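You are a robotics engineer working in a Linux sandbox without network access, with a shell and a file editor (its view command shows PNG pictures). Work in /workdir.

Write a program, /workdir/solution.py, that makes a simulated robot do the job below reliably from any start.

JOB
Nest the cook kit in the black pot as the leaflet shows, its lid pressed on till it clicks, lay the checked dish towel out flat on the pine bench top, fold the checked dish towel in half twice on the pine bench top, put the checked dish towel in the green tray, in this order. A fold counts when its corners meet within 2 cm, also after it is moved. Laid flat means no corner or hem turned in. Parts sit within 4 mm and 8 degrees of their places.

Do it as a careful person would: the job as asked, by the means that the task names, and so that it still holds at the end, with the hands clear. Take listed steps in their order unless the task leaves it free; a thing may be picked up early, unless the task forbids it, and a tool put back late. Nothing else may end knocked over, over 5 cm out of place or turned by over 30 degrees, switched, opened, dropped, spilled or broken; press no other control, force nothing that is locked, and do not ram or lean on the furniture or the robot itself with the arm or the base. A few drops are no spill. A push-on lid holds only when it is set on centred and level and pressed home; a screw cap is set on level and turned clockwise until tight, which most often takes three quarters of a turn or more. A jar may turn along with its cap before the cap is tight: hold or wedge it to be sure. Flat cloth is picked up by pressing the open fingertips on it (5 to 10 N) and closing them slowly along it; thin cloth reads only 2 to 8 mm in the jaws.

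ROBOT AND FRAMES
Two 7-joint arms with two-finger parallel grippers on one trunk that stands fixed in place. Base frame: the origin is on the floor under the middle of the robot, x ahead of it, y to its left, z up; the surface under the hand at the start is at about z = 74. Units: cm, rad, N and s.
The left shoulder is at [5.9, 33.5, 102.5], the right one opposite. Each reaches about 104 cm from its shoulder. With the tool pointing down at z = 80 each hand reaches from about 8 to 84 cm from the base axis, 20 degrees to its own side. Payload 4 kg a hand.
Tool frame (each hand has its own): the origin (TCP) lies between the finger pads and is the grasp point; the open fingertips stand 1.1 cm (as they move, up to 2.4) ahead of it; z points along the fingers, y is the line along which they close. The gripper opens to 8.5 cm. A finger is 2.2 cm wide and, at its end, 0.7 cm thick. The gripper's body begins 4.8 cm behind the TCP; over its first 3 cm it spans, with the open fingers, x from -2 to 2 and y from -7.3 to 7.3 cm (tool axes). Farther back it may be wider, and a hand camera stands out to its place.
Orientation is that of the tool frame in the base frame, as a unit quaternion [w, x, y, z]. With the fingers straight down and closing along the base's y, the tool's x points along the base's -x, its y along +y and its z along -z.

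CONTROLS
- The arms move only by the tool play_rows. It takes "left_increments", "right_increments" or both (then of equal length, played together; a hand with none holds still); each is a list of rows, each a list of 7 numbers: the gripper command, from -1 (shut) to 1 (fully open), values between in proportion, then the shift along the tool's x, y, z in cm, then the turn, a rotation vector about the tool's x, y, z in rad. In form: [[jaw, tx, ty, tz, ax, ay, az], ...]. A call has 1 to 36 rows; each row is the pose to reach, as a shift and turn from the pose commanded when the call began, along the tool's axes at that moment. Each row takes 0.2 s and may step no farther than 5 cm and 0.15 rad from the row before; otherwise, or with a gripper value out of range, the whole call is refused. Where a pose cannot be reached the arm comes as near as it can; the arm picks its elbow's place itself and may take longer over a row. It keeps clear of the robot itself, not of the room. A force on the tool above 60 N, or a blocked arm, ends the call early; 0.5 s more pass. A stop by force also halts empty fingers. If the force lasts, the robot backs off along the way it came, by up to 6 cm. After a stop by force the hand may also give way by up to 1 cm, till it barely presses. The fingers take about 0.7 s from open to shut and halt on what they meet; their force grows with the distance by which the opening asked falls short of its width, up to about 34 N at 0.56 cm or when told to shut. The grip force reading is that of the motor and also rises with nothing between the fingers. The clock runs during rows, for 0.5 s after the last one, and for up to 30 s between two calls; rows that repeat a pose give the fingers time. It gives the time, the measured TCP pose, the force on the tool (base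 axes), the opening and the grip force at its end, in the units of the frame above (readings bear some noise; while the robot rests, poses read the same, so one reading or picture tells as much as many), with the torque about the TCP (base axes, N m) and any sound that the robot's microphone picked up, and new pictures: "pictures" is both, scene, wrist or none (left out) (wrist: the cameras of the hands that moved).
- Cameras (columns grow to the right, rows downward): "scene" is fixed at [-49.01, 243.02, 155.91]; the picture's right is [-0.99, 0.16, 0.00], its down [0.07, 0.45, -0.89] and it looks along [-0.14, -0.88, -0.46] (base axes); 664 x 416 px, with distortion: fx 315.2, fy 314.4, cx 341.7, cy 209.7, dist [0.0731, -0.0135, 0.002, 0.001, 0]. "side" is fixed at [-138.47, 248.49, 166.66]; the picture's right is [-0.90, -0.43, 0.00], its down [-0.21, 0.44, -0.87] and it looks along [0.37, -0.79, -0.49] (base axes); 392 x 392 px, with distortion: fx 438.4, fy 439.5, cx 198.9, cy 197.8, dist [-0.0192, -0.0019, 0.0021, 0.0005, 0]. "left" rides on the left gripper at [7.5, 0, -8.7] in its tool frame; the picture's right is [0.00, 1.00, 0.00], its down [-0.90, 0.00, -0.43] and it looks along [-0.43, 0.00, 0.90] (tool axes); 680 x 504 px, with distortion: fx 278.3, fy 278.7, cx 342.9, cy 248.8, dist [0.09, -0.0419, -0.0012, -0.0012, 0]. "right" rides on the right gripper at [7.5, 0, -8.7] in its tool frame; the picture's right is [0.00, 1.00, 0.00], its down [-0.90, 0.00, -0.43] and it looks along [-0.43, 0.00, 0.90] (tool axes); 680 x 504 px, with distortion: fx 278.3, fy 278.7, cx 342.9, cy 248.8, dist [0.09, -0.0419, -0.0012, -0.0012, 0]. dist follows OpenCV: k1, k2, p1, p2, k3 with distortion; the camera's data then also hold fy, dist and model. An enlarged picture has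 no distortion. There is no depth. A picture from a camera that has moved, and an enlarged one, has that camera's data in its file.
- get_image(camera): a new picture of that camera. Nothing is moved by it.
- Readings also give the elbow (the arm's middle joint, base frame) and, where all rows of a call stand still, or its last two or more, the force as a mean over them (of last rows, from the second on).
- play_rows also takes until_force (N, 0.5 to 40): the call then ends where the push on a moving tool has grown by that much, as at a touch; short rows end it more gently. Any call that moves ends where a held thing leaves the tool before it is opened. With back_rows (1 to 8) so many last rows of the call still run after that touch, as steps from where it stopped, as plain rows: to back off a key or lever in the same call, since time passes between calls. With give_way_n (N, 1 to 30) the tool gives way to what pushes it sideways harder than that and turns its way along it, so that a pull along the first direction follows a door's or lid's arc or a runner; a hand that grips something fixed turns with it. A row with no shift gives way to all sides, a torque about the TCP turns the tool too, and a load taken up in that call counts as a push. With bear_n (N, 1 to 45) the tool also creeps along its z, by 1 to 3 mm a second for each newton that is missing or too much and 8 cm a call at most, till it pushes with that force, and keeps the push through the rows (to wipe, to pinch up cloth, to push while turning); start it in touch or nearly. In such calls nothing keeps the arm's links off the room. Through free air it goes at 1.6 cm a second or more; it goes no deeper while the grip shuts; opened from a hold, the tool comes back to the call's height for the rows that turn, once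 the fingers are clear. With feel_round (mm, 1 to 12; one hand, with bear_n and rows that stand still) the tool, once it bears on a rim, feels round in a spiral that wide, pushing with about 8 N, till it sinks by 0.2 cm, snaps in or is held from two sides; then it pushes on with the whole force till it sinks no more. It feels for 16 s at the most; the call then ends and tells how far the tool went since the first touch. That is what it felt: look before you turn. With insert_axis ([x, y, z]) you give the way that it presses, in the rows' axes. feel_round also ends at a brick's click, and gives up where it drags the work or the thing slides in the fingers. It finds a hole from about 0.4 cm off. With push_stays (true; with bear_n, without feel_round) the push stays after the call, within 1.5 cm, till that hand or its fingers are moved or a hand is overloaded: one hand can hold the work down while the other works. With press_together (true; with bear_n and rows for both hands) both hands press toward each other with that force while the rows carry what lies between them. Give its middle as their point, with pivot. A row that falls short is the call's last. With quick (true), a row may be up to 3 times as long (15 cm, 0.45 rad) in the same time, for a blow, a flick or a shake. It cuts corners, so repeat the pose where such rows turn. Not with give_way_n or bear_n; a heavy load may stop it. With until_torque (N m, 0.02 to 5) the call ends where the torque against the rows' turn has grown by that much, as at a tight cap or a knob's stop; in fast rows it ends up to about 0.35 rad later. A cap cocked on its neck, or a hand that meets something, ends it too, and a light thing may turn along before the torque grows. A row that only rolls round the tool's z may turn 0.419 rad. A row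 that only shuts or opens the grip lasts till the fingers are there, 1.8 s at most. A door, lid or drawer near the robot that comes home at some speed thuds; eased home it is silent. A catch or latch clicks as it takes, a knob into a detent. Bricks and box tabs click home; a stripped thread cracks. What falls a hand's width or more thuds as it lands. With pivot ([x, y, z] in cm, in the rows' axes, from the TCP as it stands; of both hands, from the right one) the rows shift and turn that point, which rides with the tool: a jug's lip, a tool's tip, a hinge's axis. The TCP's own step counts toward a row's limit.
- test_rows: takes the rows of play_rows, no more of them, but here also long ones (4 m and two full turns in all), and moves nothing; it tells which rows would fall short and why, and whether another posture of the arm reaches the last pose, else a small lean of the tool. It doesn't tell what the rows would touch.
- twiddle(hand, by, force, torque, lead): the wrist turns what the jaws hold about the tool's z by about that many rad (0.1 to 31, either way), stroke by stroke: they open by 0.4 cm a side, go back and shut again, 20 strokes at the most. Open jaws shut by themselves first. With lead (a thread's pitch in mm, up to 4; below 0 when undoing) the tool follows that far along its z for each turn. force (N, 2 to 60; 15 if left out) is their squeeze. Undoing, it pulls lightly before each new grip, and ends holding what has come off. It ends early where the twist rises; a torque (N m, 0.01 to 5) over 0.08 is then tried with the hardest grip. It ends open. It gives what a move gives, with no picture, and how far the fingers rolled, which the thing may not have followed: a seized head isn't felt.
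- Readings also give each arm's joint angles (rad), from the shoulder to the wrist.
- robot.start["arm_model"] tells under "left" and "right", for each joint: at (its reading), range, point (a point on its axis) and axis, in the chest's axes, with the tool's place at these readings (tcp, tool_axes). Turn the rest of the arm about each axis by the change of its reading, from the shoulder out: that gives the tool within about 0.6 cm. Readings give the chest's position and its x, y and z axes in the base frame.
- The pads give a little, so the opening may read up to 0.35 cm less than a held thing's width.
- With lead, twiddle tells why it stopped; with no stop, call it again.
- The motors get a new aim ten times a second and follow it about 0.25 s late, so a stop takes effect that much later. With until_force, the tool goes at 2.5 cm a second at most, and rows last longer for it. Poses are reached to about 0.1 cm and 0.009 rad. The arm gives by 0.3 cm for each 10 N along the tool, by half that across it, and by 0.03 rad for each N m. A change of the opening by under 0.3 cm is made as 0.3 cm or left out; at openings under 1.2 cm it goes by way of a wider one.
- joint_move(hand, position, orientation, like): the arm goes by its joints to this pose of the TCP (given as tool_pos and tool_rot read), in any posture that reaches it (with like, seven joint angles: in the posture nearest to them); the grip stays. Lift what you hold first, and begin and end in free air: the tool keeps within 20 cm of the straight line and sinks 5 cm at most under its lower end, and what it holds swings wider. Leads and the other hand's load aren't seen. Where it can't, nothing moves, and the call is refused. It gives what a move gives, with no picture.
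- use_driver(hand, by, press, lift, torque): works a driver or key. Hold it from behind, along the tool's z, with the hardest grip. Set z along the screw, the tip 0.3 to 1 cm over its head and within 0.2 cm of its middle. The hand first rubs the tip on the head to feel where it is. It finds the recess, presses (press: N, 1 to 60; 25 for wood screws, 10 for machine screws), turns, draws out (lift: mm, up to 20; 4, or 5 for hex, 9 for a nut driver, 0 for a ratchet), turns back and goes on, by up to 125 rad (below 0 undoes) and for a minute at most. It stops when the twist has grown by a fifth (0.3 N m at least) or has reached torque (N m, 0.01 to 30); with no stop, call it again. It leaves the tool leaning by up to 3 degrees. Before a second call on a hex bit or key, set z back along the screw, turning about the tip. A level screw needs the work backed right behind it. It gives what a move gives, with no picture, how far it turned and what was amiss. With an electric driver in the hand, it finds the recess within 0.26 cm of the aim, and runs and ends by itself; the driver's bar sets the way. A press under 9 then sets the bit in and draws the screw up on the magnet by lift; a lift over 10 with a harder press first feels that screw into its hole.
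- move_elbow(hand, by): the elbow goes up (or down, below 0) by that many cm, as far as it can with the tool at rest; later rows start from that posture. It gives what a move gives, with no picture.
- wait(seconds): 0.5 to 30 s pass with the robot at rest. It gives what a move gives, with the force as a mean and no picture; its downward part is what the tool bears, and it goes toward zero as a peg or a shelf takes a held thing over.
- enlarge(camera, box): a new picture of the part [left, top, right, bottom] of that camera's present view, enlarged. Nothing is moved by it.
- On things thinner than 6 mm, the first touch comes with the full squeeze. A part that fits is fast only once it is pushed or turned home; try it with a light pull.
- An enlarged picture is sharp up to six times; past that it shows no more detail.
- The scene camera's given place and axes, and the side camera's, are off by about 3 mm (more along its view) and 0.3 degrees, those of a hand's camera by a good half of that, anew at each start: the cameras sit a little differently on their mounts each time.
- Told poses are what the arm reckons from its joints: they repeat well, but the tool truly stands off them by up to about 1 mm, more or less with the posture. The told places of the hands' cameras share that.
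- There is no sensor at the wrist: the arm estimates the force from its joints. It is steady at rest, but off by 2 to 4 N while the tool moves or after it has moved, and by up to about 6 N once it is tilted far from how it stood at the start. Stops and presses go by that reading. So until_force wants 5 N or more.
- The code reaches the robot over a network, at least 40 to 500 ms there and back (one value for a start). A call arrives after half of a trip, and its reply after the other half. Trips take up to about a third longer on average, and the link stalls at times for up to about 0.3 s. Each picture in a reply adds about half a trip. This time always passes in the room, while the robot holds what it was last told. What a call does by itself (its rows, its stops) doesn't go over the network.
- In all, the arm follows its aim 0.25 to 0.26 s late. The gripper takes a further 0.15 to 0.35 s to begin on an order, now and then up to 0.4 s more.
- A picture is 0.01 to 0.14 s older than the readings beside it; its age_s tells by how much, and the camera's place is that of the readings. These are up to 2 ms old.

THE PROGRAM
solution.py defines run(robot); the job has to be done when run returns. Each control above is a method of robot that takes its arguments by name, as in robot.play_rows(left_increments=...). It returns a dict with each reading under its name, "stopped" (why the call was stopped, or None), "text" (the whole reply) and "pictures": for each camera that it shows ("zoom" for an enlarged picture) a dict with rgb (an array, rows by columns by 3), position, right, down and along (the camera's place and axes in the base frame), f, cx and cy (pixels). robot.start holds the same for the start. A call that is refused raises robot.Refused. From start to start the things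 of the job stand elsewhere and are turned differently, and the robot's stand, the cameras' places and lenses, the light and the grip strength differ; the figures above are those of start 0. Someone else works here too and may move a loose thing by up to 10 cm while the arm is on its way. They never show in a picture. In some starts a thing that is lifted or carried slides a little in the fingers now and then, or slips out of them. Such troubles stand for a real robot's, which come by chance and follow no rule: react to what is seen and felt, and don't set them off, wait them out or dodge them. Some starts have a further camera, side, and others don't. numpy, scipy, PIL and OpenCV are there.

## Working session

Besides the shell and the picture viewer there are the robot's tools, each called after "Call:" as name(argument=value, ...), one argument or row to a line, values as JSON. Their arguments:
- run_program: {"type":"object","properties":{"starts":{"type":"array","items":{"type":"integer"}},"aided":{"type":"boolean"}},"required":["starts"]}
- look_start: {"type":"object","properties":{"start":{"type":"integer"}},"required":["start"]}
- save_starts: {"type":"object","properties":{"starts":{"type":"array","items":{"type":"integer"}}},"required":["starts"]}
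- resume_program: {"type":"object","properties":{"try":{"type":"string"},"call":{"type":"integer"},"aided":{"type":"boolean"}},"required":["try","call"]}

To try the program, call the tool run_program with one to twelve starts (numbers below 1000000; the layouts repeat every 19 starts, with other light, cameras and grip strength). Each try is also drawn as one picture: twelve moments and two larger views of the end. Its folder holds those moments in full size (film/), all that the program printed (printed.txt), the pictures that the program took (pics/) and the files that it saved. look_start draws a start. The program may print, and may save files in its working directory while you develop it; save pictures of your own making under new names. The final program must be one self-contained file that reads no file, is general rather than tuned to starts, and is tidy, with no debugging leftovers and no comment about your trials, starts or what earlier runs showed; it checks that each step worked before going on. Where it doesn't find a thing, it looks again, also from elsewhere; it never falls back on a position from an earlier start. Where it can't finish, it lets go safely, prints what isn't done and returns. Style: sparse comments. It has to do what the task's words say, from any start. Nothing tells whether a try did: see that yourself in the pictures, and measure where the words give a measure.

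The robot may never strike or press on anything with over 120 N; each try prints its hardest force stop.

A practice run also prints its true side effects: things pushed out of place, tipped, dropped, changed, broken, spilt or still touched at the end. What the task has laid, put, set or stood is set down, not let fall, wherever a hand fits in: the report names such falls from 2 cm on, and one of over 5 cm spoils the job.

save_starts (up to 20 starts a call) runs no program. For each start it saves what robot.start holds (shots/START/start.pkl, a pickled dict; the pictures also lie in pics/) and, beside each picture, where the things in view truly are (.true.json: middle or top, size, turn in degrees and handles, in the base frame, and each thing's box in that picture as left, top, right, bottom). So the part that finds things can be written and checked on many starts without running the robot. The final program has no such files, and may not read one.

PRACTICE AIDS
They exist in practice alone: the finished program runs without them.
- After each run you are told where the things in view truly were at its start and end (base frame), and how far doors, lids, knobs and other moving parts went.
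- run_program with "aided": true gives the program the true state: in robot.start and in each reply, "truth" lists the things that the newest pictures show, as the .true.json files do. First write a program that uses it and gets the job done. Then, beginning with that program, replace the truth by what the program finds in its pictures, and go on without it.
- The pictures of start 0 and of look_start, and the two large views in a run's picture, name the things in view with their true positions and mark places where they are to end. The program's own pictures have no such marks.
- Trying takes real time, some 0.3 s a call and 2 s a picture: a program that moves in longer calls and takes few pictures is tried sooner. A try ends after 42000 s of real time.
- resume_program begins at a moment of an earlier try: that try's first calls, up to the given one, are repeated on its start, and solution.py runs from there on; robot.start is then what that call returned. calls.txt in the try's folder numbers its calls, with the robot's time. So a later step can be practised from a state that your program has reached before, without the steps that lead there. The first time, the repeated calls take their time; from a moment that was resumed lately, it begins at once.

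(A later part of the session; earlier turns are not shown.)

```bash
cd /workdir && cat src/a_core.py src/e_hands.py dev/t.py dev/dbg.py dev/t_v3.py
```

```text
"""Nest the cook kit, then flatten the dish towel, fold it twice and lay it in the tray."""
from collections import namedtuple
from itertools import permutations

import cv2
import numpy as np
from scipy import ndimage, optimize
from scipy.spatial.transform import Rotation

BENCH = 74.0
HANDS = ('left', 'right')
SIDE = {'left': 1.0, 'right': -1.0}
SHOULDER = {hand: np.array([5.9, 33.5 * SIDE[hand], 102.5]) for hand in HANDS}
UPPER_ARM, FOREARM, WRIST_LENGTH = 42.1, 31.4, 31.0
WRIST_RANGE, WRIST_BEND = (25.4, 72.6), 1.92
CAMERA_OUT, CAMERA_BACK = 7.5, 8.7
OPEN = 8.5
DOWN = np.diag([-1.0, 1.0, -1.0])


class Failed(Exception):
    """A step cannot be finished."""


# ---------------------------------------------------------------- geometry

def vec(*values):
    return np.array(values, float)


def at(xy, z):
    return vec(xy[0], xy[1], z)


def norm(v):
    return float(np.linalg.norm(v))


def unit(v):
    return np.asarray(v, float) / max(norm(v), 1e-9)


def heading(angle):
    return vec(np.cos(angle), np.sin(angle))


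def angle_of(v):
    return float(np.arctan2(v[1], v[0]))


def across(v):
    return vec(-v[1], v[0])


def wrap(angle, near=0.0, period=2 * np.pi):
    return near + (angle - near + period / 2) % period - period / 2


def tip_ahead(gap):
    """How far the fingertips stand ahead of the TCP at this opening."""
    return np.sqrt(5.75 ** 2 - (gap / 2 - 0.57) ** 2) - 3.32


class Pose(namedtuple('Pose', 'p yaw gap lean', defaults=[(0.0, 0.0)])):
    """TCP place, turn about the vertical, opening, and the way the fingers lean (rad).

    At yaw 0 the fingers close along y and the camera stands out toward -x.
    """

    @property
    def matrix(self):
        tilt = Rotation.from_rotvec([self.lean[1], -self.lean[0], 0.0])
        return (tilt * Rotation.from_euler('z', self.yaw)).as_matrix() @ DOWN

    def but(self, **changes):
        return self._replace(**changes)

    def shifted(self, x=0.0, y=0.0, z=0.0):
        return self.but(p=self.p + vec(x, y, z))

    def blend(self, other, t):
        return Pose(self.p + (other.p - self.p) * t, self.yaw + (other.yaw - self.yaw) * t, other.gap,
                    np.add(self.lean, np.subtract(other.lean, self.lean) * t))


def easy_yaw(hand, xy):
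    """The yaw in the middle of the wrist's range: the camera points away from the shoulder."""
    return angle_of(np.subtract(xy[:2], SHOULDER[hand][:2])) + np.pi * SIDE[hand]


def unwound(hand, pose):
    return pose.but(yaw=wrap(pose.yaw, easy_yaw(hand, pose.p)))


def twist(hand, xy, yaw):
    return abs(wrap(yaw - easy_yaw(hand, xy)))


def wrist_offset(hand, pose):
    return pose.p - pose.matrix[:, 2] * WRIST_LENGTH - SHOULDER[hand]


def reachable(hand, pose):
    """Whether the wrist is in the arm's range, and not bent too far with the elbow up."""
    offset = wrist_offset(hand, pose)
    distance = norm(offset)
    if not WRIST_RANGE[0] <= distance <= WRIST_RANGE[1]:
        return False
    dip = np.arccos((distance ** 2 + FOREARM ** 2 - UPPER_ARM ** 2) / (2 * distance * FOREARM))
    slope = np.arcsin(offset[2] / distance) - dip
    return at(unit(offset[:2]) * np.cos(slope), np.sin(slope)) @ pose.matrix[:, 2] > np.cos(WRIST_BEND)


def within_reach(hand, pose, limit=0.9):
    """The pose with the least further lean that the arm can reach."""
    outward = unit((pose.p - SHOULDER[hand])[:2])
    way = -outward if norm(wrist_offset(hand, pose)) < WRIST_RANGE[0] else outward
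    for lean in np.arange(0.0, limit, 0.02):
        leaned = pose.but(lean=np.add(pose.lean, way * lean))
        if reachable(hand, leaned):
            break
    return leaned


def camera_pose(hand, xy, height, yaw, gap=OPEN):
    """The pose that puts the hand's camera at this place, looking down."""
    pose = Pose(at(xy, height), yaw, gap)
    for _ in range(3):
        pose = pose.but(p=at(xy, height) - pose.matrix @ vec(CAMERA_OUT, 0.0, -CAMERA_BACK))
        pose = within_reach(hand, pose.but(lean=(0.0, 0.0)))
    return pose


def aimed_pose(hand, target, height, yaw=np.pi):
    """The pose that has this place on the bench in the middle of the camera's free view."""
    xy = vec(*target[:2])
    for _ in range(8):
        pose = camera_pose(hand, xy, height, yaw)
        ray = pose.matrix @ vec(-0.155, 0.0, 1.0)
        xy += 0.5 * (target[:2] - xy - ray[:2] * (BENCH - height) / ray[2])
    return pose


# ---------------------------------------------------------------- pictures

class View:
    """A picture with its camera."""

    def __init__(self, picture, correction=(0.0, 0.0, 0.0)):
        self.rgb = np.asarray(picture['rgb'], np.float32)
        self.origin = np.asarray(picture['position'], float) + correction
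        self.axes = np.array([picture['right'], picture['down'], picture['along']], float)
        self.focal = vec(picture['f'], picture.get('fy', picture['f']))
        self.centre = vec(picture['cx'], picture['cy'])
        self.dist = np.asarray(picture.get('dist', np.zeros(5)), float)

    def project(self, points):
        local = (np.asarray(points, float) - self.origin) @ self.axes.T
        depth = np.maximum(local[..., 2], 1e-3)
        x, y = local[..., 0] / depth, local[..., 1] / depth
        r2 = x * x + y * y
        k1, k2, p1, p2, k3 = self.dist
        radial = 1 + r2 * (k1 + r2 * (k2 + r2 * k3))
        u = x * radial + 2 * p1 * x * y + p2 * (r2 + 2 * x * x)
        v = y * radial + p1 * (r2 + 2 * y * y) + 2 * p2 * x * y
        pixels = np.stack([u, v], -1) * self.focal + self.centre
        pixels[r2 > 2.2] = -1e4
        return pixels

    def sample(self, points):
        """Colours at a 2-D array of points, and which of them the picture holds."""
        pixels = self.project(points).astype(np.float32)
        height, width = self.rgb.shape[:2]
        seen = (pixels >= 1).all(-1) & (pixels[..., 0] < width - 2) & (pixels[..., 1] < height - 2)
        colours = cv2.remap(self.rgb, pixels[..., 0], pixels[..., 1], cv2.INTER_LINEAR,
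                            borderMode=cv2.BORDER_REPLICATE)
        return colours, seen

    def past_fingers(self, points, gap=0.0):
        """Which of the points lie in the part of the picture that the fingers leave free."""
        column, row = np.moveaxis((self.project(points) - self.centre) / self.focal, -1, 0)
        return (row < 0.13) | (row < 0.55) & (abs(column) < 0.04 * (gap - 0.8))


# ---------------------------------------------------------------- the arms

class Arms:
    def __init__(self, robot):
        self.robot = robot
        self.last = robot.start
        self.gap = {hand: OPEN for hand in HANDS}
        self.mount = {hand: np.zeros(3) for hand in HANDS}
        self.sounds = []

    def note(self, reply):
        self.last = reply
        self.sounds += [line for line in reply['text'].splitlines() if line.startswith('heard')]
        return reply['stopped']

    def matrix(self, hand):
        w, x, y, z = self.last[hand + '_tool_rot']
        return Rotation.from_quat([x, y, z, w]).as_matrix()

    def pose(self, hand):
        matrix = self.matrix(hand)
        lean = unit(matrix[:2, 2]) * np.arccos(np.clip(-matrix[2, 2], -1, 1))
        upright = Rotation.from_rotvec([-lean[1], lean[0], 0.0]).as_matrix() @ matrix
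        yaw = np.arctan2(-upright[0, 1], upright[1, 1])
        return unwound(hand, Pose(vec(*self.last[hand + '_tool_pos']), yaw, self.gap[hand], lean))

    def width(self, hand):
        return self.last[hand + '_finger_gap']

    def squeeze(self, hand):
        return self.last[hand + '_grip_force']

    def force(self, hand):
        return vec(*self.last[hand + '_force'])

    def rows(self, hand, poses):
        p, matrix = self.pose(hand).p, self.matrix(hand)
        return [[float(np.clip(2 * pose.gap / OPEN - 1, -1, 1)), *map(float, matrix.T @ (pose.p - p)),
                 *map(float, Rotation.from_matrix(matrix.T @ pose.matrix).as_rotvec())] for pose in poses]

    def paths(self, legs, step, turn_step=0.13):
        """Rows along straight legs, each a {hand: pose}."""
        here = {hand: self.pose(hand) for hand in legs[0]}
        paths = {hand: [] for hand in here}
        for leg in legs:
            leg = {hand: unwound(hand, goal) for hand, goal in leg.items()}
            count = 1
            for hand, goal in leg.items():
                turn = abs(goal.yaw - here[hand].yaw) + norm(np.subtract(goal.lean, here[hand].lean))
                count = max(count, int(np.ceil(max(norm(goal.p - here[hand].p) / step, turn / turn_step))))
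            for hand, goal in leg.items():
                paths[hand] += [here[hand].blend(goal, (i + 1) / count) for i in range(count)]
                here[hand] = goal
        return paths

    def play(self, paths, **options):
        """Run equally long lists of poses; returns why they were stopped, or None."""
        while any(paths.values()):
            paths = self.paths([{hand: path[i] for hand, path in paths.items()}
                                for i in range(len(next(iter(paths.values()))))], 4.9, 0.148)
            part = {hand: path[:21] for hand, path in paths.items()}
            paths = {hand: path[21:] for hand, path in paths.items()}
            stopped = self.note(self.robot.play_rows(
                **{hand + '_increments': self.rows(hand, path) for hand, path in part.items()}, **options))
            self.gap.update({hand: path[-1].gap for hand, path in part.items()})
            if stopped:
                return stopped
            if 'out of reach' in self.last['text'] and any(
                    norm(self.pose(hand).p - path[-1].p) > 1.5 for hand, path in part.items()):
                return 'out of reach'
        return None

    def both(self, *legs, step=4.0, **options):
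        return self.play(self.paths(legs, step), **options)

    def move(self, hand, *poses, step=4.0, **options):
        return self.both(*[{hand: pose} for pose in poses], step=step, **options)

    def jaws(self, hands, gaps, **options):
        rows = [[float(np.clip(2 * gap / OPEN - 1, -1, 1))] + [0.0] * 6 for gap in gaps]
        self.gap.update({hand: gaps[-1] for hand in hands})
        return self.note(self.robot.play_rows(**{hand + '_increments': rows for hand in hands}, **options))

    def travel(self, hand, goal, height, **options):
        """Up to the height, across, and down to the goal."""
        here = self.pose(hand)
        poses = [within_reach(hand, goal.but(p=at(goal.p, max(height, goal.p[2]))))]
        if here.p[2] < height - 0.5:
            poses.insert(0, within_reach(hand, here.but(p=at(here.p, height))))
        if goal.p[2] < height - 0.01:
            poses.append(within_reach(hand, goal))
        return self.move(hand, *poses, **options)

    def settle(self, hand, goal):
        """Take out what a move left over."""
        if norm(goal.p - self.pose(hand).p) > 0.07:
            self.move(hand, goal)

    def pause(self, seconds):
        self.note(self.robot.wait(seconds=seconds))

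    def square_up(self, hand, pose):
        """Go to a pose in free air by the joints, with the elbow up and the wrist unwound."""
        pose = unwound(hand, pose)
        easy = easy_yaw(hand, pose.p)
        like = [-SIDE[hand] * wrap(easy - np.pi), 0.4, 0.0, 1.5, 0.0, 1.3, SIDE[hand] * (easy - pose.yaw)]
        x, y, z, w = map(float, Rotation.from_matrix(pose.matrix).as_quat())
        self.note(self.robot.joint_move(hand=hand, position=pose.p.tolist(), orientation=[w, x, y, z],
                                        like=[float(angle) for angle in like]))

    def look(self, hand, box=None):
        if box is None:
            picture = self.robot.get_image(camera=hand)['pictures'][hand]
        else:
            picture = self.robot.enlarge(camera=hand, box=[int(v) for v in box])['pictures']['zoom']
        return View(picture, self.matrix(hand) @ self.mount[hand])


# ---------------------------------------------------------------- handling cloth

# Two pinches on a level line: its middle, its direction from the right hand to the left, and its length.
Line = namedtuple('Line', 'middle angle span')


class Upset(Exception):
    """The cloth has moved, was missed or has slipped."""


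def tip_pose(hand, tip, yaw, gap, lean=(0.0, 0.0)):
    """The pose that has the fingertips at this place, leaning further if it must to reach."""
    pose = Pose(tip, yaw, gap, lean)
    for _ in range(2):
        pose = within_reach(hand, pose.but(p=tip - pose.matrix[:, 2] * tip_ahead(gap), lean=lean))
    return pose.but(p=tip - pose.matrix[:, 2] * tip_ahead(gap))


def finger_pose(lower_tip, yaw, gap, lean):
    """The leaning pose that has the tip of the lower finger at this place."""
    pose = Pose(lower_tip, yaw, gap, lean)
    _, closing, ahead = pose.matrix.T
    return pose.but(p=lower_tip + closing * np.sign(closing[2]) * gap / 2 - ahead * tip_ahead(gap))


def pinch_pose(hand, place, yaw, gap, obstacles, slack=0.7, lean=0.0):
    """The nearest pose to this one that keeps both fingertips level on the bench; None if there is none."""
    choices = [(more, turn) for more in np.arange(-12, 13) * 0.05 for turn in np.linspace(-slack, slack, 15)]
    for more, turn in sorted(choices, key=lambda pair: abs(pair[0]) + abs(pair[1])):
        pose = Pose(at(place, BENCH + 0.2), yaw + turn, gap, (lean + more) * heading(yaw + turn))
        pose = pose.but(p=pose.p + vec(0, 0, 1.1 * abs(np.sin(lean + more))) - pose.matrix[:, 2] * tip_ahead(gap))
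        if reachable(hand, pose) and clearance(pose, obstacles) > 0.8:
            return pose
    return None


def least_twisted(hand, angle, stations):
    """This angle or its opposite, whichever winds the wrist less at the stations (place, turn by then)."""
    return min((angle, angle + np.pi), key=lambda yaw: max(twist(hand, xy, yaw + turn) for xy, turn in stations))


class Fingers:
    """Pinches, carries and lays cloth."""

    def __init__(self, arms):
        self.arms = arms

    def tip(self, hand):
        pose = self.arms.pose(hand)
        return pose.p + pose.matrix[:, 2] * tip_ahead(self.arms.width(hand))

    def holding(self, hand):
        return self.arms.gap[hand] == 0 and self.arms.width(hand) > 0.08

    def stroke(self, hands, gap, press, rows):
        """Open or close steadily with the fingertips pressed on the bench."""
        paths = {}
        for hand in hands:
            here = self.arms.pose(hand)
            paths[hand] = [here.but(p=here.p - here.matrix[:, 2] * (tip_ahead(now) - tip_ahead(here.gap)), gap=now)
                           for now in [*np.linspace(here.gap, gap, rows + 1)[1:], gap]]
        self.arms.play(paths, bear_n=press)
        self.arms.gap.update(dict.fromkeys(hands, gap))

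    def press(self, poses, force):
        """Set the fingertips down on the cloth."""
        arms = self.arms
        arms.both({hand: within_reach(hand, pose.shifted(z=3)) for hand, pose in poses.items()})
        arms.both({hand: pose.shifted(z=0.2) for hand, pose in poses.items()}, step=0.5, until_force=force + 4)
        arms.play({hand: [arms.pose(hand).but(gap=pose.gap)] * 7 for hand, pose in poses.items()}, bear_n=force)

    def pinch(self, poses, press, thickest=0.62):
        """Press the open fingertips on the cloth and close them along it; returns the hands that hold."""
        arms, hands = self.arms, list(poses)
        self.press(poses, press)
        self.stroke(hands, 0.0, press, 10)
        arms.both({hand: arms.pose(hand).shifted(z=0.4) for hand in hands})
        for _ in range(4):
            log('  pinched', *['%s %.2f/%.0f' % (hand[0], arms.width(hand), arms.squeeze(hand)) for hand in hands])
            weak = [hand for hand in hands if self.holding(hand) and (arms.squeeze(hand) < 15 or arms.width(hand) > thickest)]
            if not weak:
                break
            arms.jaws(weak, [max(arms.width(hand) for hand in weak) + 0.4, 0.0, 0.0])
        return [hand for hand in hands if self.holding(hand)]

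    def spread(self, hands, gap, wipes=None):
        """Let go on the bench, smoothing out what was pinched up, and lift the hands."""
        arms = self.arms
        arms.jaws(hands, [0.0] * 4, bear_n=3)
        self.stroke(hands, gap, 3, 6)
        if wipes:
            arms.both({hand: arms.pose(hand).shifted(*wipes[hand]) for hand in hands}, step=0.5, bear_n=3)
        self.withdraw(hands)

    def withdraw(self, hands, rise=9.0):
        self.arms.both({hand: within_reach(hand, self.arms.pose(hand).shifted(z=rise)) for hand in hands}, step=2.5)

    def line(self):
        left, right = self.tip('left'), self.tip('right')
        return Line((left + right) / 2, wrap(angle_of(left - right), np.pi / 2), norm((left - right)[:2]))

    def check(self, hands, stopped):
        if not all(self.holding(hand) for hand in hands) or stopped and 'force on the tool changed' not in stopped:
            raise Upset(stopped)

    def lead(self, hand, *tips, turn=0.0, step=4.0):
        """Move one pinch through these places."""
        yaw = self.arms.pose(hand).yaw + turn
        self.check([hand], self.arms.move(hand, *[tip_pose(hand, tip, yaw, self.arms.gap[hand]) for tip in tips], step=step))

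    def carry(self, *lines, step=3.0, **options):
        """Move both pinches through these lines; the hands turn with the line."""
        here = self.line()
        start = {hand: self.arms.pose(hand) for hand in HANDS}
        turns = {hand: start[hand].yaw - here.angle for hand in HANDS}
        slope = self.tip('left')[2] - here.middle[2]
        paths = {hand: [] for hand in HANDS}
        for goal in lines:
            swing = abs(goal.angle - here.angle)
            length = norm(goal.middle - here.middle) + (swing * here.span + abs(goal.span - here.span)) / 2
            count = int(np.ceil(max((length + abs(slope)) / step, swing / 0.09, 1)))
            for t in np.arange(1, count + 1) / count:
                middle, angle, span = (a + (b - a) * t for a, b in zip(here, goal))
                for hand in HANDS:
                    tip = middle + SIDE[hand] * at(heading(angle) * span / 2, slope * (1 - t))
                    lean = self.splay(hand, angle, span, tip[2])
                    paths[hand].append(tip_pose(hand, tip, angle + turns[hand], self.arms.gap[hand], lean))
            here, slope = goal, 0.0
        stopped = self.arms.play(paths, **options)
        self.check(HANDS, stopped)
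        return stopped

    @staticmethod
    def splay(hand, angle, span, z=BENCH):
        """The lean that keeps two arms apart when their pinches are close, or raised one behind the other."""
        close = heading(angle) * 0.2 * ramp(span, 24, 19)
        behind = vec(0, 0.25) * np.cos(angle) ** 2 * ramp(z - BENCH, 5, 16)
        return -SIDE[hand] * (close + behind)

    def stretch(self, limit):
        """Draw the hands apart until the cloth between them is taut; returns their distance."""
        if self.carry(self.line()._replace(span=limit), step=0.5, until_force=7):
            self.carry(self.line()._replace(span=self.line().span - 0.9))
        return self.line().span

def body(robot):
    a = Arms(robot)
    a.square_up('left', camera_pose('left', (56, 24), 126, np.pi)); a.square_up('right', camera_pose('right', (56, -36), 126, np.pi))
    pine = pine_colour(a.look('left'))
    k = Kit(a)
    try:
        k.run(); log('RESULT kit ok')
    except Failed as e:
        log('RESULT kit FAILED', e)
    b = Bench(a, k.pot); b.pine['left'] = pine; TAG[0] = 'bench'
    b.survey(); Towel(a, b).run()

run = spied(body)

# ================================================================ development hooks
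import pickle, traceback, os, time as _time
KEEP, TRUTH, TAG = [], {}, ['']

class Spy:
    def __init__(s, robot):
        s._r = robot; s.Refused = robot.Refused; s.start = robot.start; s.now = dict(robot.start); s._note(robot.start); s.n = 0
    def _note(s, r):
        for t in r.get('truth') or []: TRUTH[t['name']] = t
        if 'left_tool_pos' in r: s.now = {k: v for k, v in r.items() if k not in ('pictures', 'truth', 'arm_model')}
        if r.get('pictures'):
            pics = {k: dict(p, rgb=cv2.imencode('.png', np.ascontiguousarray(p['rgb']))[1]) for k, p in r['pictures'].items() if k not in ('scene', 'side')}
            KEEP.append({'pictures': pics, 'truth': r.get('truth'), 'last': s.now, 'tag': TAG[0]})
        for x in (r.get('text') or '').split('\n'):
            if 'out of reach' in x or 'heard' in x or ('stopped' in x and 'force on the tool changed' not in x): log('   !!', x[:170])
        return r
    def __getattr__(s, name):
        f = getattr(s._r, name)
        def call(**kw):
            s.n += name != 'test_rows'
            return s._note(f(**kw)) if name != 'test_rows' else f(**kw)
        return call

SPY, LOG = [None], []
def log(*a):
    s = SPY[0]
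    def f(v):
        if isinstance(v, (np.ndarray, list, tuple)):
            try: return str(np.round(np.array(v, float), 2).tolist())
            except Exception: return str(v)
        return f'{v:.2f}' if isinstance(v, (float, np.floating)) else str(v)
    LOG.append((f"[{s.n} {s.now.get('time', 0):.0f}s p{len(KEEP) - 1}] " if s else '') + ' '.join(f(v) for v in a))

def spied(body):
    def run(robot):
        SPY[0] = Spy.__new__(Spy); SPY[0].n = 0; SPY[0].now = {}; SPY[0].__init__(robot)
        try:
            body(SPY[0])
        except Exception:
            log(traceback.format_exc()); print(traceback.format_exc().strip().split('\n')[-1][-200:])
        finally:
            pickle.dump(KEEP, open('keep.pkl', 'wb')); open('log.txt', 'w').write('\n'.join(LOG) + '\n')
    return run

TRUE_NAME = {'pot': 'black billy pot', 'windscreen ring': 'windscreen ring', 'brass dish': 'brass dish', 'can stove': 'purple can stove', 'flame cover': 'orange flame cover', 'fuel measure': 'white fuel measure', 'lid': 'billy lid'}
def T(part): return np.array(TRUTH.get(TRUE_NAME[part.name], {}).get('centre', [np.nan] * 3)[:2])
def TZ(part): return TRUTH.get(TRUE_NAME[part.name], {}).get('centre', [np.nan] * 3)[2] - part.height / 2
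def towel(tag=''):
    t = TRUTH['checked dish towel']; C = np.array(t['own_corners'])
    log(tag, 'towel', ' '.join('%.0f,%.0f,%.1f' % (c[0], c[1], c[2] - 74) for c in C), t['lies_open'], 'top %.1f' % (t['top_z'] - 74), 'sides', ' '.join('%.1f' % norm(C[i] - C[i - 1]) for i in range(4))); return C
def corners_now():
    SPY[0].get_image(camera='scene'); KEEP.pop()
    return np.array(TRUTH['checked dish towel']['own_corners'])
def folds(tag):
    C = corners_now() if tag in ('laid', 'hang') else np.array(TRUTH['checked dish towel']['own_corners'])
    if np.ptp(C[:, :2], axis=0).max() > 20:
        C = C[np.argsort(-C[:, 1])]; P = [c[np.argsort(-c[:, 2])] for c in (C[:2], C[2:])]
        log('RESULT', tag, 'bottom-top L', np.round(P[0][1] - P[0][0], 1), 'R', np.round(P[1][1] - P[1][0], 1))
    elif tag == 'hang':
        log('RESULT', tag, np.round(C - C.mean(0), 1))
    else:
        log('  by index', np.round(C - vec(*C.mean(0)[:2], 74), 1))
        C = C[np.argsort(-C[:, 2])]
        log('RESULT', tag, 'max %.1f' % max(norm((a - b)[:2]) for a in C for b in C), np.round(C[1:] - C[0], 1))
def laid(*a):
    C = corners_now(); t = TRUTH['checked dish towel']
    log('RESULT lay', *a, t['lies_open'], 'top %.1f' % (t['top_z'] - 74), ' '.join('%.1f' % norm(C[i] - C[i - 1]) for i in range(4)))
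def aimed(poses):
    if TAG[0] == 'fold1':
        C = np.array(TRUTH['checked dish towel']['own_corners'])[:, :2]
        M = [(C[i] + C[i - 1]) / 2 for i in range(4) if norm(C[i] - C[i - 1]) > 39]
        if len(M) == 2:
            tips = {h: (p.p + p.matrix[:, 2] * tip_ahead(p.gap))[:2] for h, p in poses.items()}
            n = across(unit(M[0] - M[1])); n *= np.sign(n @ across(tips['left'] - tips['right']))
            log('RESULT aim back', [(t - M[0]) @ n for t in tips.values()])
import random as _random
VARIANT = {}
def pick(name, options):
    v = _random.SystemRandom().choice(options); log('RESULT pick', name, v) if name != 'style' else 0; return v
FIX = {}
_pick = pick
def pick(name, options): return _pick(name, [FIX[name]] if name in FIX else options)
def setup(robot, E, B):
    a = Arms(robot); a.pause(0.5)
    b = Bench(a, vec(E + 30.3, B + 6.8)); b.edge, b.board = E, B
    b.tray = Tray(b.place(17, 68.5), 0.0)
    return a, b, Towel(a, b)
def closeups(arms):
    if FIX.get('close'):
        for h in HANDS: arms.look(h, (200, 150, 480, 360))
def show(tag):
    C = corners_now(); log('RESULT', tag, np.round(C - vec(0, 0, 74), 1), 'top %.1f' % (TRUTH['checked dish towel']['top_z'] - 74), 'max %.1f' % max(norm(p - q) for p in C for q in C)); return C
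SCENE = []
def side(tag, p, half=20):
    if not SCENE: SCENE.append(View(SPY[0].get_image(camera='scene')['pictures']['scene'])); KEEP.pop()
    u, v = SCENE[0].project(np.array([p], float))[0]; old, TAG[0] = TAG[0], tag
    SPY[0].enlarge(camera='scene', box=[int(u - half), int(v - half * 0.7), int(u + half), int(v + half * 0.7)]); TAG[0] = old
def one_fold(a, f, place, ridge, gap, press, depth, y, E, hand='right'):
    pose = pinch_pose(hand, place, ridge, gap, [], 0.0, 0.0)
    a.travel(hand, within_reach(hand, pose.shifted(z=8)), 90)
    f.pinch({hand: pose}, press, (0, 0)); show('pinched')
    tip = f.tip(hand); high = BENCH + depth + 3
    f.lead(hand, at(tip, high), step=2.0); a.pause(0.5); show('hang')
    f.lead(hand, vec(E + 20, y, high), turn=wrap(np.pi / 2 - a.pose(hand).yaw, 0, np.pi)); side('hang', (E + 20, y, 86), 26)
    f.lead(hand, vec(E - 3, y, high), step=2.5); a.pause(0.8); end = E + depth + 6
    f.lead(hand, vec(E - 3, y, high - 8), vec(end - 7, y, BENCH + 4), vec(end - 1, y, BENCH + 1.5), vec(end, y, BENCH + 0.8), step=1.5); show('laid')
    a.jaws([hand], [2.0] * 2); a.move(hand, a.pose(hand).shifted(x=2.6), step=0.7); f.withdraw([hand])
def press_slide(a, f, hand, place, yaw, gap, shift, press=3):
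    pose = pinch_pose(hand, place, yaw, gap, [], 0.0, 0.0)
    a.travel(hand, within_reach(hand, pose.shifted(z=4)), 88)
    a.move(hand, pose.shifted(z=0.5), step=0.5, until_force=10)
    a.play({hand: [a.pose(hand).but(gap=gap)] * 5}, bear_n=press)
    a.move(hand, a.pose(hand).shifted(*shift), step=0.6, bear_n=press)
    f.withdraw([hand])
def restore(a, f, spots=(10.5,)):
    for along in spots:
        C = corners_now()[:, :2]; L, R = (C[1] + C[2]) / 2, (C[0] + C[3]) / 2
        places = {'left': L + vec(along, -2.5), 'right': R + vec(along, 2.5)}
        poses = {h: pinch_pose(h, p, SIDE[h] * np.pi / 2, 8.4, [], 0.0, -0.15) for h, p in places.items()}
        a.both({h: within_reach(h, a.pose(h).but(p=p.p + vec(0, 6 * SIDE[h], 9))) for h, p in poses.items()})
        a.both(*[{h: within_reach(h, p.shifted(y=y * SIDE[h], z=r)) for h, p in poses.items()} for y, r in ((6, 9), (0, 9), (0, 2))])
        a.both({h: p.shifted(z=0.3) for h, p in poses.items()}, step=0.7, until_force=10)
        a.play({h: [a.pose(h).but(gap=8.4)] * 5 for h in HANDS}, bear_n=3)
        goal = {'left': vec(29.3, -22 + 18.2), 'right': vec(29.3, -22 - 18.2)}
        a.both({h: a.pose(h).shifted(*(goal[h] - c)) for h, c in zip(HANDS, (L, R))}, step=1.0, bear_n=3)
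        f.withdraw(HANDS)
        if np.ptp(corners_now()[:, 1]) > 35: break
def shape(tag):
    C = corners_now(); P = C[:, :2]; u = (P[1] - P[0] + P[2] - P[3]) / 2; w = (P[3] - P[0] + P[2] - P[1]) / 2
    log('RESULT', tag, 'shear %.2f' % (w @ unit(u)), 'diag', [norm(P[0] - P[2]), norm(P[1] - P[3])]); return P
def quad(tag):
    C = corners_now(); log('RESULT', tag, 'max %.1f' % max(norm(p - q) for p in C for q in C), np.round(C - C.mean(0), 1), 'at', np.round(C.mean(0) - vec(0, 0, 74), 1), 'top %.1f' % (TRUTH['checked dish towel']['top_z'] - 74))

def body(robot):
    FIX.update(close=1)
    a, b, t = setup(robot, 21.75, 2.0); fingers = t.fingers; a.gap.update(left=0.0, right=0.0); self = t
    edge, onward = b.edge, heading(t.SKEW); here = fingers.line(); high = here.middle[2]
    end = vec(edge - self.OVERHANG + onward @ (SIZE[1] / 2 - 1.5, SIZE[0] / 2), self.left_limit - 22.5)
    def line(back, z, turn=0.0): return Line(at(end - back * onward, z), np.pi / 2 + turn, here.span)
    off = (end[0] - edge + 3) / onward[0]
    fingers.carry(line(off, high - 7), *[line(back, BENCH + rise, self.SKEW) for back, rise in ((7, 4), (1, 1.5), (0, 0.8))], step=1.5)
    self.layers = 2
    self.flatten_crease('right', onward)
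    t.fold_second()
    TAG[0] = 'end'; t.look(t.place(14, 18), 108); a.look('right', (170, 0, 510, 252)); quad('end')
run = spied(body)
```

```bash
cd /workdir && cat src/c_kit.py src/f_bench.py
```

```text
# ---------------------------------------------------------------- the cook kit

BOARD = BENCH + 0.9

# A mark is a ring (height, outer and inner radius) whose tint must pass from `low` to `high`.
Mark = namedtuple('Mark', 'z outer inner tint low high')
# A grip: depth of the fingertips under the top, then the openings to enter, to hold and as held.
Grip = namedtuple('Grip', 'depth entry hold width')
Part = namedtuple('Part', 'name height radius rim_z rim_radius bright seat grip marks')

POT = Part('pot', 7.8, 5.0, 7.8, 5.0, False, 0.0, None,
           [Mark(7.8, 4.9, 4.2, LIGHT, -0.6, -1.0), Mark(7.8, 4.9, 4.2, BLUE, -0.02, 0.08)])
RING = Part('windscreen ring', 5.6, 4.65, 5.6, 4.57, True, 0.3, Grip(1.65, 5.4, 6.9, 6.4),
            [Mark(5.6, 4.7, 4.45, LIGHT, -1.15, -0.8), Mark(5.6, 3.8, -1, BLUE, 0.16, 0.08),
             Mark(5.6, 3.8, -1, BLUE, -0.25, -0.12), Mark(5.6, 3.8, -1, RED, 0.2, 0.1)])
DISH = Part('brass dish', 2.0, 3.85, 2.0, 3.8, False, 0.3, Grip(0.45, 4.6, 6.1, 5.7),
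            [Mark(2.0, 3.3, -1, BLUE, 0.02, -0.15), Mark(2.0, 3.3, -1, RED, 0.3, 0.2)])
STOVE = Part('can stove', 4.5, 2.9, 4.5, 2.35, False, 0.5, Grip(0.55, 5.8, 4.4, 4.75),
             [Mark(4.5, 2.0, -1, RED, 0.1, 0.0), Mark(4.5, 2.0, -1, BLUE, 0.0, 0.08),
              Mark(3.9, 2.85, 2.55, LIGHT, -0.35, -0.6), Mark(3.9, 2.85, 2.55, BLUE, 0.06, 0.16),
              Mark(3.9, 2.85, 2.55, RED, -0.12, -0.03)])
COVER = Part('flame cover', 3.6, 3.25, 2.0, 3.2, False, 3.0, Grip(1.3, 3.0, 0.0, 1.37),
             [Mark(2.0, 2.9, 1.5, RED, 0.1, 0.2), Mark(2.0, 2.9, 1.5, BLUE, 0.15, 0.05)])
MEASURE = Part('fuel measure', 1.6, 1.4, 1.6, 1.4, False, 5.2, Grip(1.0, 4.2, 2.4, 2.77),
               [Mark(1.6, 1.1, -1, LIGHT, -0.5, -0.1), Mark(1.6, 1.1, -1, RED, 0.12, 0.02),
                Mark(1.6, 1.1, -1, BLUE, -0.02, 0.08), Mark(1.6, 2.6, 2.0, BLUE, 0.2, 0.1)])
LID = Part('lid', 2.8, 5.2, 0.9, 5.2, False, 7.1, Grip(1.5, 4.0, 0.0, 2.15),
           [Mark(2.8, 0.8, -1, RED, 0.3, 0.55), Mark(0.9, 4.6, 2.5, BLUE, 0.0, 0.1)])
NESTING = (RING, DISH, STOVE, COVER, MEASURE, LID)


def likeness(view, pine, grid, part, foot):
    """For each cell, how well the picture shows this part standing there at height `foot`."""
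    points = grid.points(foot + part.rim_z)
    colours, seen = view.sample(points)
    score = np.maximum(circle_evidence(grid, colours, seen, part.rim_radius), 0)
    for mark in part.marks:
        layer = tints(view.sample(grid.points(foot + mark.z))[0], pine)[..., mark.tint]
        score *= ramp(grid.ring_mean(layer, mark.outer, mark.inner), mark.low, mark.high)
    return score


def shows(view, part, place, foot):
    """The best place for the part within 2 cm of this one, and its likeness there."""
    grid = Grid(place - 9, place + 9, 0.1)
    return grid.peak(likeness(view, pine_colour(view), grid, part, foot) * (grid.distance(place) < 2))


def find_parts(view, parts, known=()):
    """Where the picture shows these parts, by name; `known` holds (place, radius) of other things."""
    grid = Grid((20, -14), (82, 58), 0.14)
    pine = pine_colour(view)
    scores = {part.name: likeness(view, pine, grid, part, BOARD) for part in parts}
    taken, found, left = list(known), {}, list(parts)
    while left:
        for part in left:
            for place, radius in taken:
                scores[part.name][grid.distance(place) < radius + part.radius - 1.0] = 0
        part = max(left, key=lambda p: scores[p.name].max())
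        place, score = grid.peak(scores[part.name])
        if score < 0.3:
            break
        found[part.name] = place
        taken = [(place, part.radius)]
        left.remove(part)
    return found


def hand_outline(gap):
    """Points on the outside of the fingers, body and camera, in the tool's axes."""
    tip = tip_ahead(gap)
    rings = [(1.1, gap / 2 + 0.7, tip), (1.1, gap / 2 + 1.4, tip - 1.2), (1.5, gap / 2 + 3.1, tip - 4.2), (2.0, 7.3, -4.8)]
    fingers = [(x * i, y * j, z) for x, y, z in rings for i in (-1, 1) for j in (-1, -0.7, 0.7, 1)]
    camera = [(x, y, -6.0) for x in (4.0, 7.0, 10.0) for y in (-2.5, 0.0, 2.5)]
    return np.array(fingers + camera)


def clearance(pose, obstacles):
    """Least distance from the hand to upright cylinders given as (place, radius, top)."""
    points = pose.p + hand_outline(pose.gap) @ pose.matrix.T
    room = 9.0
    for place, radius, top in obstacles:
        beside = np.linalg.norm(points[:, :2] - place, axis=1) - radius
        room = min(room, np.maximum(beside, points[:, 2] - top).min())
    return room


def swung(pose, yaw):
    """The pose turned about the vertical, lean and all."""
    turn = yaw - pose.yaw
    return pose.but(yaw=yaw, lean=np.cos(turn) * np.asarray(pose.lean) + np.sin(turn) * across(pose.lean))


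class Kit:
    """Nests the cook kit with the left hand."""

    hand = 'left'
    CLEAR = 91.0
    CARRY = BOARD + POT.height + 1.3
    VIEW = 20.0
    LOOKOUTS = [((56, 24), 126, 0.0), ((52, 12), 120, -0.4), ((64, 34), 122, 0.3), ((44, 18), 120, 1.2),
                ((50, 36), 120, -1.4), ((60, 4), 124, 0.0)]

    def __init__(self, arms):
        self.arms = arms
        self.places = {}
        self.dish_offset = np.zeros(2)

    @property
    def pot(self):
        return self.places[POT.name]

    def survey(self, wanted, loose):
        """Look over the bench from one place after another until the wanted part is found."""
        for xy, height, turn in self.LOOKOUTS:
            self.arms.travel(self.hand, camera_pose(self.hand, xy, height, np.pi + turn), self.CLEAR + 5)
            found = find_parts(self.arms.look(self.hand), [POT, *loose])
            self.places.update(found)
            if wanted.name in found:
                return True
        return False

    def view_from_above(self, part, place, foot, yaw, gap=OPEN):
        camera = place - heading(yaw) * 0.3 * part.radius
        self.arms.travel(self.hand, camera_pose(self.hand, camera, foot + part.rim_z + self.VIEW, yaw, gap), self.CLEAR)
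        return self.arms.look(self.hand)

    @staticmethod
    def rim(view, part, place, foot, reach=0.5, spread=0.0):
        z = foot + part.rim_z
        return fit_circle(view, place, z, part.rim_radius, reach, spread, part.bright and view.origin[2] > z + 16)

    def calibrate(self):
        """Find the camera's mounting error from two opposite views of the pot."""
        for _ in range(4):
            fits = []
            for turn in (-np.pi / 2, np.pi / 2):
                view = self.view_from_above(POT, self.pot, BOARD, easy_yaw(self.hand, self.pot) + turn)
                fits.append(self.rim(view, POT, self.pot, BOARD, 0.9, 0.16))
            if min(fit.support for fit in fits) > 0.5 and norm(fits[0].centre - fits[1].centre) < 1.6:
                middle = (fits[0].centre + fits[1].centre) / 2
                rise = self.VIEW * (POT.radius / np.mean([fit.radius for fit in fits]) - 1)
                self.arms.mount[self.hand] += self.arms.matrix(self.hand).T @ at(middle - fits[1].centre, rise)
                self.places[POT.name] = middle
                return
            self.survey(POT, NESTING)
        raise Failed('the pot is not found')

    def grip_pose(self, part, place, foot, loose):
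        """The grip that keeps farthest from the other parts and leaves the camera a free view."""
        obstacles = [(self.places[other.name], other.radius, BOARD + other.height) for other in (POT, *loose)
                     if other is not part and other.name in self.places and norm(self.places[other.name] - place) > 1]
        z = foot + part.height - part.grip.depth + tip_ahead(part.grip.width)

        def merit(pose):
            sight = [place - heading(pose.yaw) * step for step in (3, 5, 7)]
            hidden = any(norm(point - spot) < radius + 1 and top > foot + part.rim_z + 2
                         for point in sight for spot, radius, top in obstacles)
            strain = max(twist(self.hand, xy, pose.yaw) for xy in (place, self.pot))
            crosswise = abs(np.dot(pose.lean, across(heading(pose.yaw))))
            return min(clearance(pose, obstacles), 1.5) - 0.5 * hidden - 0.1 * strain - 9 * (strain > 2.3) - 30 * crosswise

        yaws = easy_yaw(self.hand, place) + np.arange(-22, 23) * 0.1
        return max((within_reach(self.hand, Pose(at(place, z), yaw, part.grip.entry)) for yaw in yaws), key=merit)

    def locate(self, part, loose):
        """Place and foot height of a loose part, measured from straight above."""
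        for _ in range(4):
            if part.name in self.places:
                place = self.places[part.name]
                yaw = self.grip_pose(part, place, BOARD, loose).yaw
                view = self.view_from_above(part, place, BOARD, yaw, part.grip.entry)
                place, score = shows(view, part, place, BOARD)
                fit, foot = max(((self.rim(view, part, place, foot), foot) for foot in (BOARD, BENCH)),
                                key=lambda pair: pair[0].support + 0.1 * (pair[1] == BOARD))
                log('locate', part.name, fit.centre - T(part), fit.support, foot, score)
                if fit.support > 0.42 and score > 0.1:
                    self.places[part.name] = fit.centre
                    return fit.centre, foot
            self.places.pop(part.name, None)
            if not self.survey(part, loose):
                break
        return None

    def holds(self, part, drop):
        """Whether the part sits in the fingers as gripped, its foot `drop` under the TCP."""
        if part.grip.hold < part.grip.entry:
            log('  width', self.arms.width(self.hand), self.arms.squeeze(self.hand))
            return abs(self.arms.width(self.hand) - part.grip.width) < 0.3
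        tcp = self.arms.pose(self.hand).p
        fit = self.rim(self.arms.look(self.hand), part, tcp[:2], tcp[2] - drop, 0.7)
        log('  holds', fit.centre - tcp[:2], fit.support, 'true', T(part) - tcp[:2], TZ(part) - tcp[2] + drop)
        return fit.support > 0.35 and norm(fit.centre - tcp[:2]) < 0.7

    def let_go(self, part):
        inside = part.grip.hold > part.grip.entry
        self.arms.jaws([self.hand], [self.arms.width(self.hand) + (-1.0 if inside else 0.7)] * 2)
        here = self.arms.pose(self.hand)
        self.arms.move(self.hand, here.shifted(z=2), here.but(p=at(here.p, self.CLEAR)), step=2.5)

    def lower(self, pose, reserve=0.6):
        """Go down until something is touched; returns how far above the pose the hand stands."""
        self.arms.move(self.hand, pose.shifted(z=-reserve), step=0.5, until_force=5)
        return self.arms.pose(self.hand).p[2] - pose.p[2]

    def take(self, part, place, foot, loose):
        """Grip the part and lift it; returns the grip's pose, or None."""
        arms, hand = self.arms, self.hand
        grip = self.grip_pose(part, place, foot, loose)
        hover = grip.shifted(z=part.grip.depth + 1.2)
        arms.travel(hand, grip.but(p=at(place, max(hover.p[2], 87.5))), self.CLEAR)
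        arms.move(hand, hover, step=1.0, until_force=8)
        fit = self.rim(arms.look(hand), part, place, foot, 0.7)
        log('  hover', fit.centre - place, fit.support, 'true', T(part) - place, 'yaw', grip.yaw, grip.lean)
        if fit.support < 0.35 or norm(fit.centre - place) > 0.7 or self.lower(grip, 0.0) > 0.3:
            arms.move(hand, grip.but(p=at(place, self.CLEAR)))
            return None
        arms.jaws([hand], [part.grip.hold] * 2)
        grip = grip.but(gap=part.grip.hold)
        arms.move(hand, grip.shifted(z=1.0), step=0.5)
        arms.move(hand, grip.shifted(z=self.CARRY - foot), step=2.5)
        return grip

    def set_back(self, part, grip):
        """Return a badly held part to where it was taken, and let go."""
        self.arms.travel(self.hand, grip.shifted(z=4.0), self.arms.pose(self.hand).p[2], step=2.5)
        self.lower(grip)
        self.let_go(part)

    def tilt_in(self, over, drop):
        """Dip one side of the ring into the pot first, so that the pot's rim guides it."""
        way = -heading(over.yaw)

        def dipped(shift, height, tilt):
            foot = at(self.pot + way * shift, BOARD + POT.height + height)
            return over.but(p=foot + drop * at(-way * np.sin(tilt), np.cos(tilt)), lean=np.add(over.lean, way * tilt))

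        self.arms.move(self.hand, dipped(0.35, 1.3, 0.16))
        return self.arms.move(self.hand, dipped(0.35, 0.15, 0.16), dipped(-0.2, 0.15, 0.16), dipped(-0.15, -0.1, 0.08),
                              dipped(-0.1, -0.7, 0.0), dipped(0.0, -1.5, 0.0), step=0.3, until_force=7)

    def centre_dish(self, seated):
        """Push the dish to the middle with the stove that hangs in it."""
        way = -unit(self.dish_offset)
        yaw = wrap(angle_of(way), easy_yaw(self.hand, self.pot), np.pi)
        low = swung(seated, yaw).shifted(z=0.7)
        self.arms.move(self.hand, low.shifted(z=self.CARRY - BOARD - 1.2))
        self.lower(low, 0.0)
        self.arms.move(self.hand, low.shifted(*way * 0.8), low, step=0.2)
        return swung(seated, yaw)

    def press_lid(self, seated):
        """Press the lid home, trying a little to each side if it will not click."""
        for shift in [(0, 0), *(0.17 * heading(angle) for angle in np.arange(6) * np.pi / 3)]:
            aim = seated.shifted(*shift)
            self.arms.move(self.hand, aim.shifted(z=1.3), step=1.0)
            self.arms.sounds.clear()
            high = self.lower(aim)
            log('  lid', high, T(LID) - T(POT), TZ(LID))
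            for force in (22, 34, 45) if high < 0.45 else ():
                self.arms.jaws([self.hand], [seated.gap] * 10, bear_n=force)
                if any('snap' in sound or 'click' in sound for sound in self.arms.sounds):
                    return True
            self.arms.move(self.hand, self.arms.pose(self.hand).shifted(z=1.5), step=0.5)
        return False

    def put_in(self, part, grip, drop):
        """Carry the held part to the pot and seat it; False if it has to be taken anew."""
        arms, hand = self.arms, self.hand
        over = grip.but(p=at(self.pot, self.CARRY + drop))
        if not self.holds(part, drop) or arms.move(hand, over.shifted(*4.5 * heading(over.yaw)), step=2.5):
            return False
        fit = self.rim(arms.look(hand), POT, self.pot, BOARD, 0.7)
        log('  pot', fit.centre - self.pot, fit.support, 'true', T(POT) - self.pot)
        if fit.support < 0.33:
            self.places.pop(POT.name)
            return False
        if arms.move(hand, over, step=1.5) or not self.holds(part, drop):
            return False
        arms.settle(hand, over)
        seated = over.shifted(z=BOARD + part.seat - self.CARRY)
        if part is LID:
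            return self.press_lid(seated)
        if part is RING and self.tilt_in(over, drop):
            arms.move(hand, over)
            return False
        if part is STOVE and norm(self.dish_offset) > 0.2:
            seated = self.centre_dish(seated)
        high = self.lower(seated)
        log('  lowered', high)
        if part is DISH:
            arms.move(hand, arms.pose(hand).shifted(z=0.25))
        elif high > 0.7:
            arms.move(hand, over)
            return False
        return True

    def offset_in_pot(self, view, part):
        foot = BOARD + part.seat
        if part is LID or part in (COVER, MEASURE) and shows(view, part, self.pot, foot)[1] < 0.3:
            return None
        fit = self.rim(view, part, self.pot, foot, min(4.9 - part.radius, 1.6))
        if part in (DISH, STOVE):
            dish = fit_circle(view, self.pot, BOARD + 1.3, 3.7, 0.8, 0.3)
            self.dish_offset = (dish.centre - self.pot) * (dish.support > 0.55)
            fit = dish if part is DISH else fit
        log('  inspect', 'pot', self.pot - T(POT), 'part', fit.centre - self.pot, fit.support, 'true', T(part) - T(POT), TZ(part) - foot, 'dish', self.dish_offset, T(DISH) - T(POT))
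        return fit.centre - self.pot if fit.support > (0.55 if part is DISH else 0.45) else None

    def inspect(self, part, loose):
        """Measure the pot from above; returns the part's offset in it, or None if it is not seen there."""
        for _ in range(3):
            if POT.name in self.places:
                view = self.view_from_above(POT, self.pot, BOARD, easy_yaw(self.hand, self.pot))
                if part is LID and shows(view, LID, self.pot, BOARD + LID.seat)[1] > 0.3:
                    return np.zeros(2)
                pot = self.rim(view, POT, self.pot, BOARD, 0.8)
                if pot.support > 0.45:
                    self.places[POT.name] = pot.centre
                    return self.offset_in_pot(view, part)
            self.survey(POT, loose)
        raise Failed('the pot is not found')

    def nest(self, part, loose):
        source = self.locate(part, loose)
        for _ in range(7):
            if source is None:
                break
            TAG[0] = part.name
            grip = self.take(part, *source, loose)
            placed = grip is not None and self.put_in(part, grip, grip.p[2] - source[1])
            if placed:
                self.let_go(part)
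            elif grip is not None:
                self.set_back(part, grip)
            offset = self.inspect(part, loose) if grip is not None else None
            if offset is None or part is LID and not placed:
                source = self.locate(part, loose)
            elif part is DISH or norm(offset) < 0.27 and (part is not STOVE or norm(self.dish_offset) < 0.27):
                return
            else:
                source = self.pot + offset, BOARD + part.seat
        raise Failed(f'the {part.name} is not nested')

    def run(self):
        if not self.survey(POT, NESTING):
            raise Failed('the pot is not found')
        self.calibrate()
        for index, part in enumerate(NESTING):
            self.nest(part, NESTING[index:])


# ---------------------------------------------------------------- the bench and the tray

TRAY_SIDE, TRAY_RIM, TRAY_FLOOR = 29.0, BENCH + 3.0, BENCH + 0.4
LANE = 54.0

Tray = namedtuple('Tray', 'centre turn')


def find_tray(view, pine):
    """The middle and turn of what the picture shows of the green tray, and whether that is all of it."""
    grid = Grid((5, -105), (95, 10), 0.2)
    colours, seen = view.sample(grid.points(TRAY_RIM))
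    tint = tints(colours, pine)
    green = seen & (tint[..., BLUE] < -0.08) & (tint[..., RED] < -0.22)
    labels, _ = ndimage.label(ndimage.binary_opening(green, iterations=2))
    cells = grid.xy[labels == np.bincount(labels[labels > 0], minlength=2)[1:].argmax() + 1]
    if len(cells) * grid.cell ** 2 < 100:
        return None, False
    centre, sides, degrees = cv2.minAreaRect(cells.astype(np.float32))
    log('  tray', centre, sides, wrap(degrees, 0, 90), 'true', TRUTH.get('camp tray', {}).get('top'), TRUTH.get('camp tray', {}).get('yaw'))
    tray = Tray(vec(*centre), wrap(np.radians(degrees), 0.0, np.pi / 2))
    return tray, max(abs(side - TRAY_SIDE) for side in sides) < 1.6


def brightening(view, pine, grid, axis):
    """The change of lightness across each line of the grid, as a median along the line."""
    colours, seen = view.sample(grid.points(BENCH))
    light = np.where(seen, tints(colours, pine)[..., LIGHT], np.nan)
    change = np.roll(light, -3, axis) - np.roll(light, 3, axis)
    profile = np.median(np.nan_to_num(change), axis=1 - axis)
    profile[:3] = profile[-3:] = 0
    return ndimage.uniform_filter1d(profile, 3)


class Bench:
    """Knows the free part of the bench top, and slides the tray out of it and back."""

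    def __init__(self, arms, pot):
        self.arms, self.pot = arms, pot
        self.pine = {}
        self.tray = self.home = None

    def place(self, out, right):
        """A place given from the bench's near edge and from the kit board's right edge."""
        return vec(self.edge + out, self.board - right)

    def look(self, hand, target, height, yaw=np.pi):
        self.arms.travel(hand, aimed_pose(hand, target, height, yaw), 92)
        view = self.arms.look(hand)
        self.pine.setdefault(hand, pine_colour(view))
        return view

    def survey(self):
        """Find the bench's near edge and the board's right edge."""
        for target in (vec(40, -16), vec(34, -6), vec(46, -24)):
            view = self.look('right', self.pot * vec(0, 1) + target, 126)
            grid = Grid((12, self.pot[1] - 40), (42, self.pot[1] - 4), 0.25)
            rise = brightening(view, self.pine['right'], grid, 0)
            self.edge = grid.xy[np.flatnonzero(rise > 0.2).max(initial=3) - 3, 0, 0]
            grid = Grid((self.edge + 6, self.pot[1] - 26), (self.edge + 30, self.pot[1] + 10), 0.25)
            fall = -brightening(view, self.pine['right'], grid, 1)
            self.board = grid.xy[0, np.argmax(fall > 0.6 * fall.max()) + 3, 1]
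            log('bench', self.edge, self.board, rise.max(), fall.max(), 'pot says', self.pot - vec(30.3, 6.8))
            if rise.max() > 0.2 and fall.max() > 0.13:
                return
        raise Failed('the free part of the bench is not found')

    def locate_tray(self, guess):
        for offset in ((0, 0), (0, 0), (0, 0), (0, -12), (0, 0), (6, 12), (0, 0)):
            aim = guess + offset
            tray, whole = find_tray(self.look('right', aim, 126), self.pine['right'])
            if whole and norm(tray.centre - aim) < 7:
                return tray
            guess = tray.centre if tray else guess
        raise Failed('the tray is not found')

    @staticmethod
    def rim_grip(tray, gap):
        """The right hand's pose astride the middle of the tray's left rim."""
        rim = tray.centre + across(heading(tray.turn)) * (TRAY_SIDE / 2 - 0.2)
        return Pose(at(rim, TRAY_RIM - 1.6 + tip_ahead(0.0)), tray.turn + np.pi, gap)

    def slide_tray(self, goal):
        """Take the tray by its rim and slide it to the goal."""
        arms = self.arms
        for _ in range(6):
            self.tray = tray = self.locate_tray(self.tray.centre)
            if norm(tray.centre - goal.centre) < 1.5 and abs(tray.turn - goal.turn) < 0.08:
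                return
            grip = self.rim_grip(tray, 3.0)
            arms.travel('right', within_reach('right', grip.shifted(z=3)), 88)
            if not arms.move('right', within_reach('right', grip), step=0.5, until_force=7):
                arms.jaws(['right'], [0.0] * 2)
                log('  rim', arms.width('right'), arms.squeeze('right'))
                if 0.12 < arms.width('right') < 1.0:
                    self.home = self.home or tray
                    stages = [Tray(tray.centre + (goal.centre - tray.centre) * vec(min(2 * t, 1), t),
                                   tray.turn + (goal.turn - tray.turn) * t) for t in (0.5, 1.0)]
                    arms.move('right', *[within_reach('right', self.rim_grip(stage, 0.0)) for stage in stages], step=1.5)
                    self.tray = goal
                arms.jaws(['right'], [1.6] * 2)
            arms.move('right', within_reach('right', arms.pose('right').shifted(z=8)))
        raise Failed('the tray does not slide')

    def bring_tray(self, right):
        """Set the tray square at the bench's edge, its left rim this far from the board."""
        self.tray = self.tray or Tray(self.place(20, 55), 0.0)
        self.slide_tray(Tray(self.place(TRAY_SIDE / 2 + 2.5, right + TRAY_SIDE / 2), 0.0))

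    def return_tray(self):
        if self.home:
            self.slide_tray(self.home)
```

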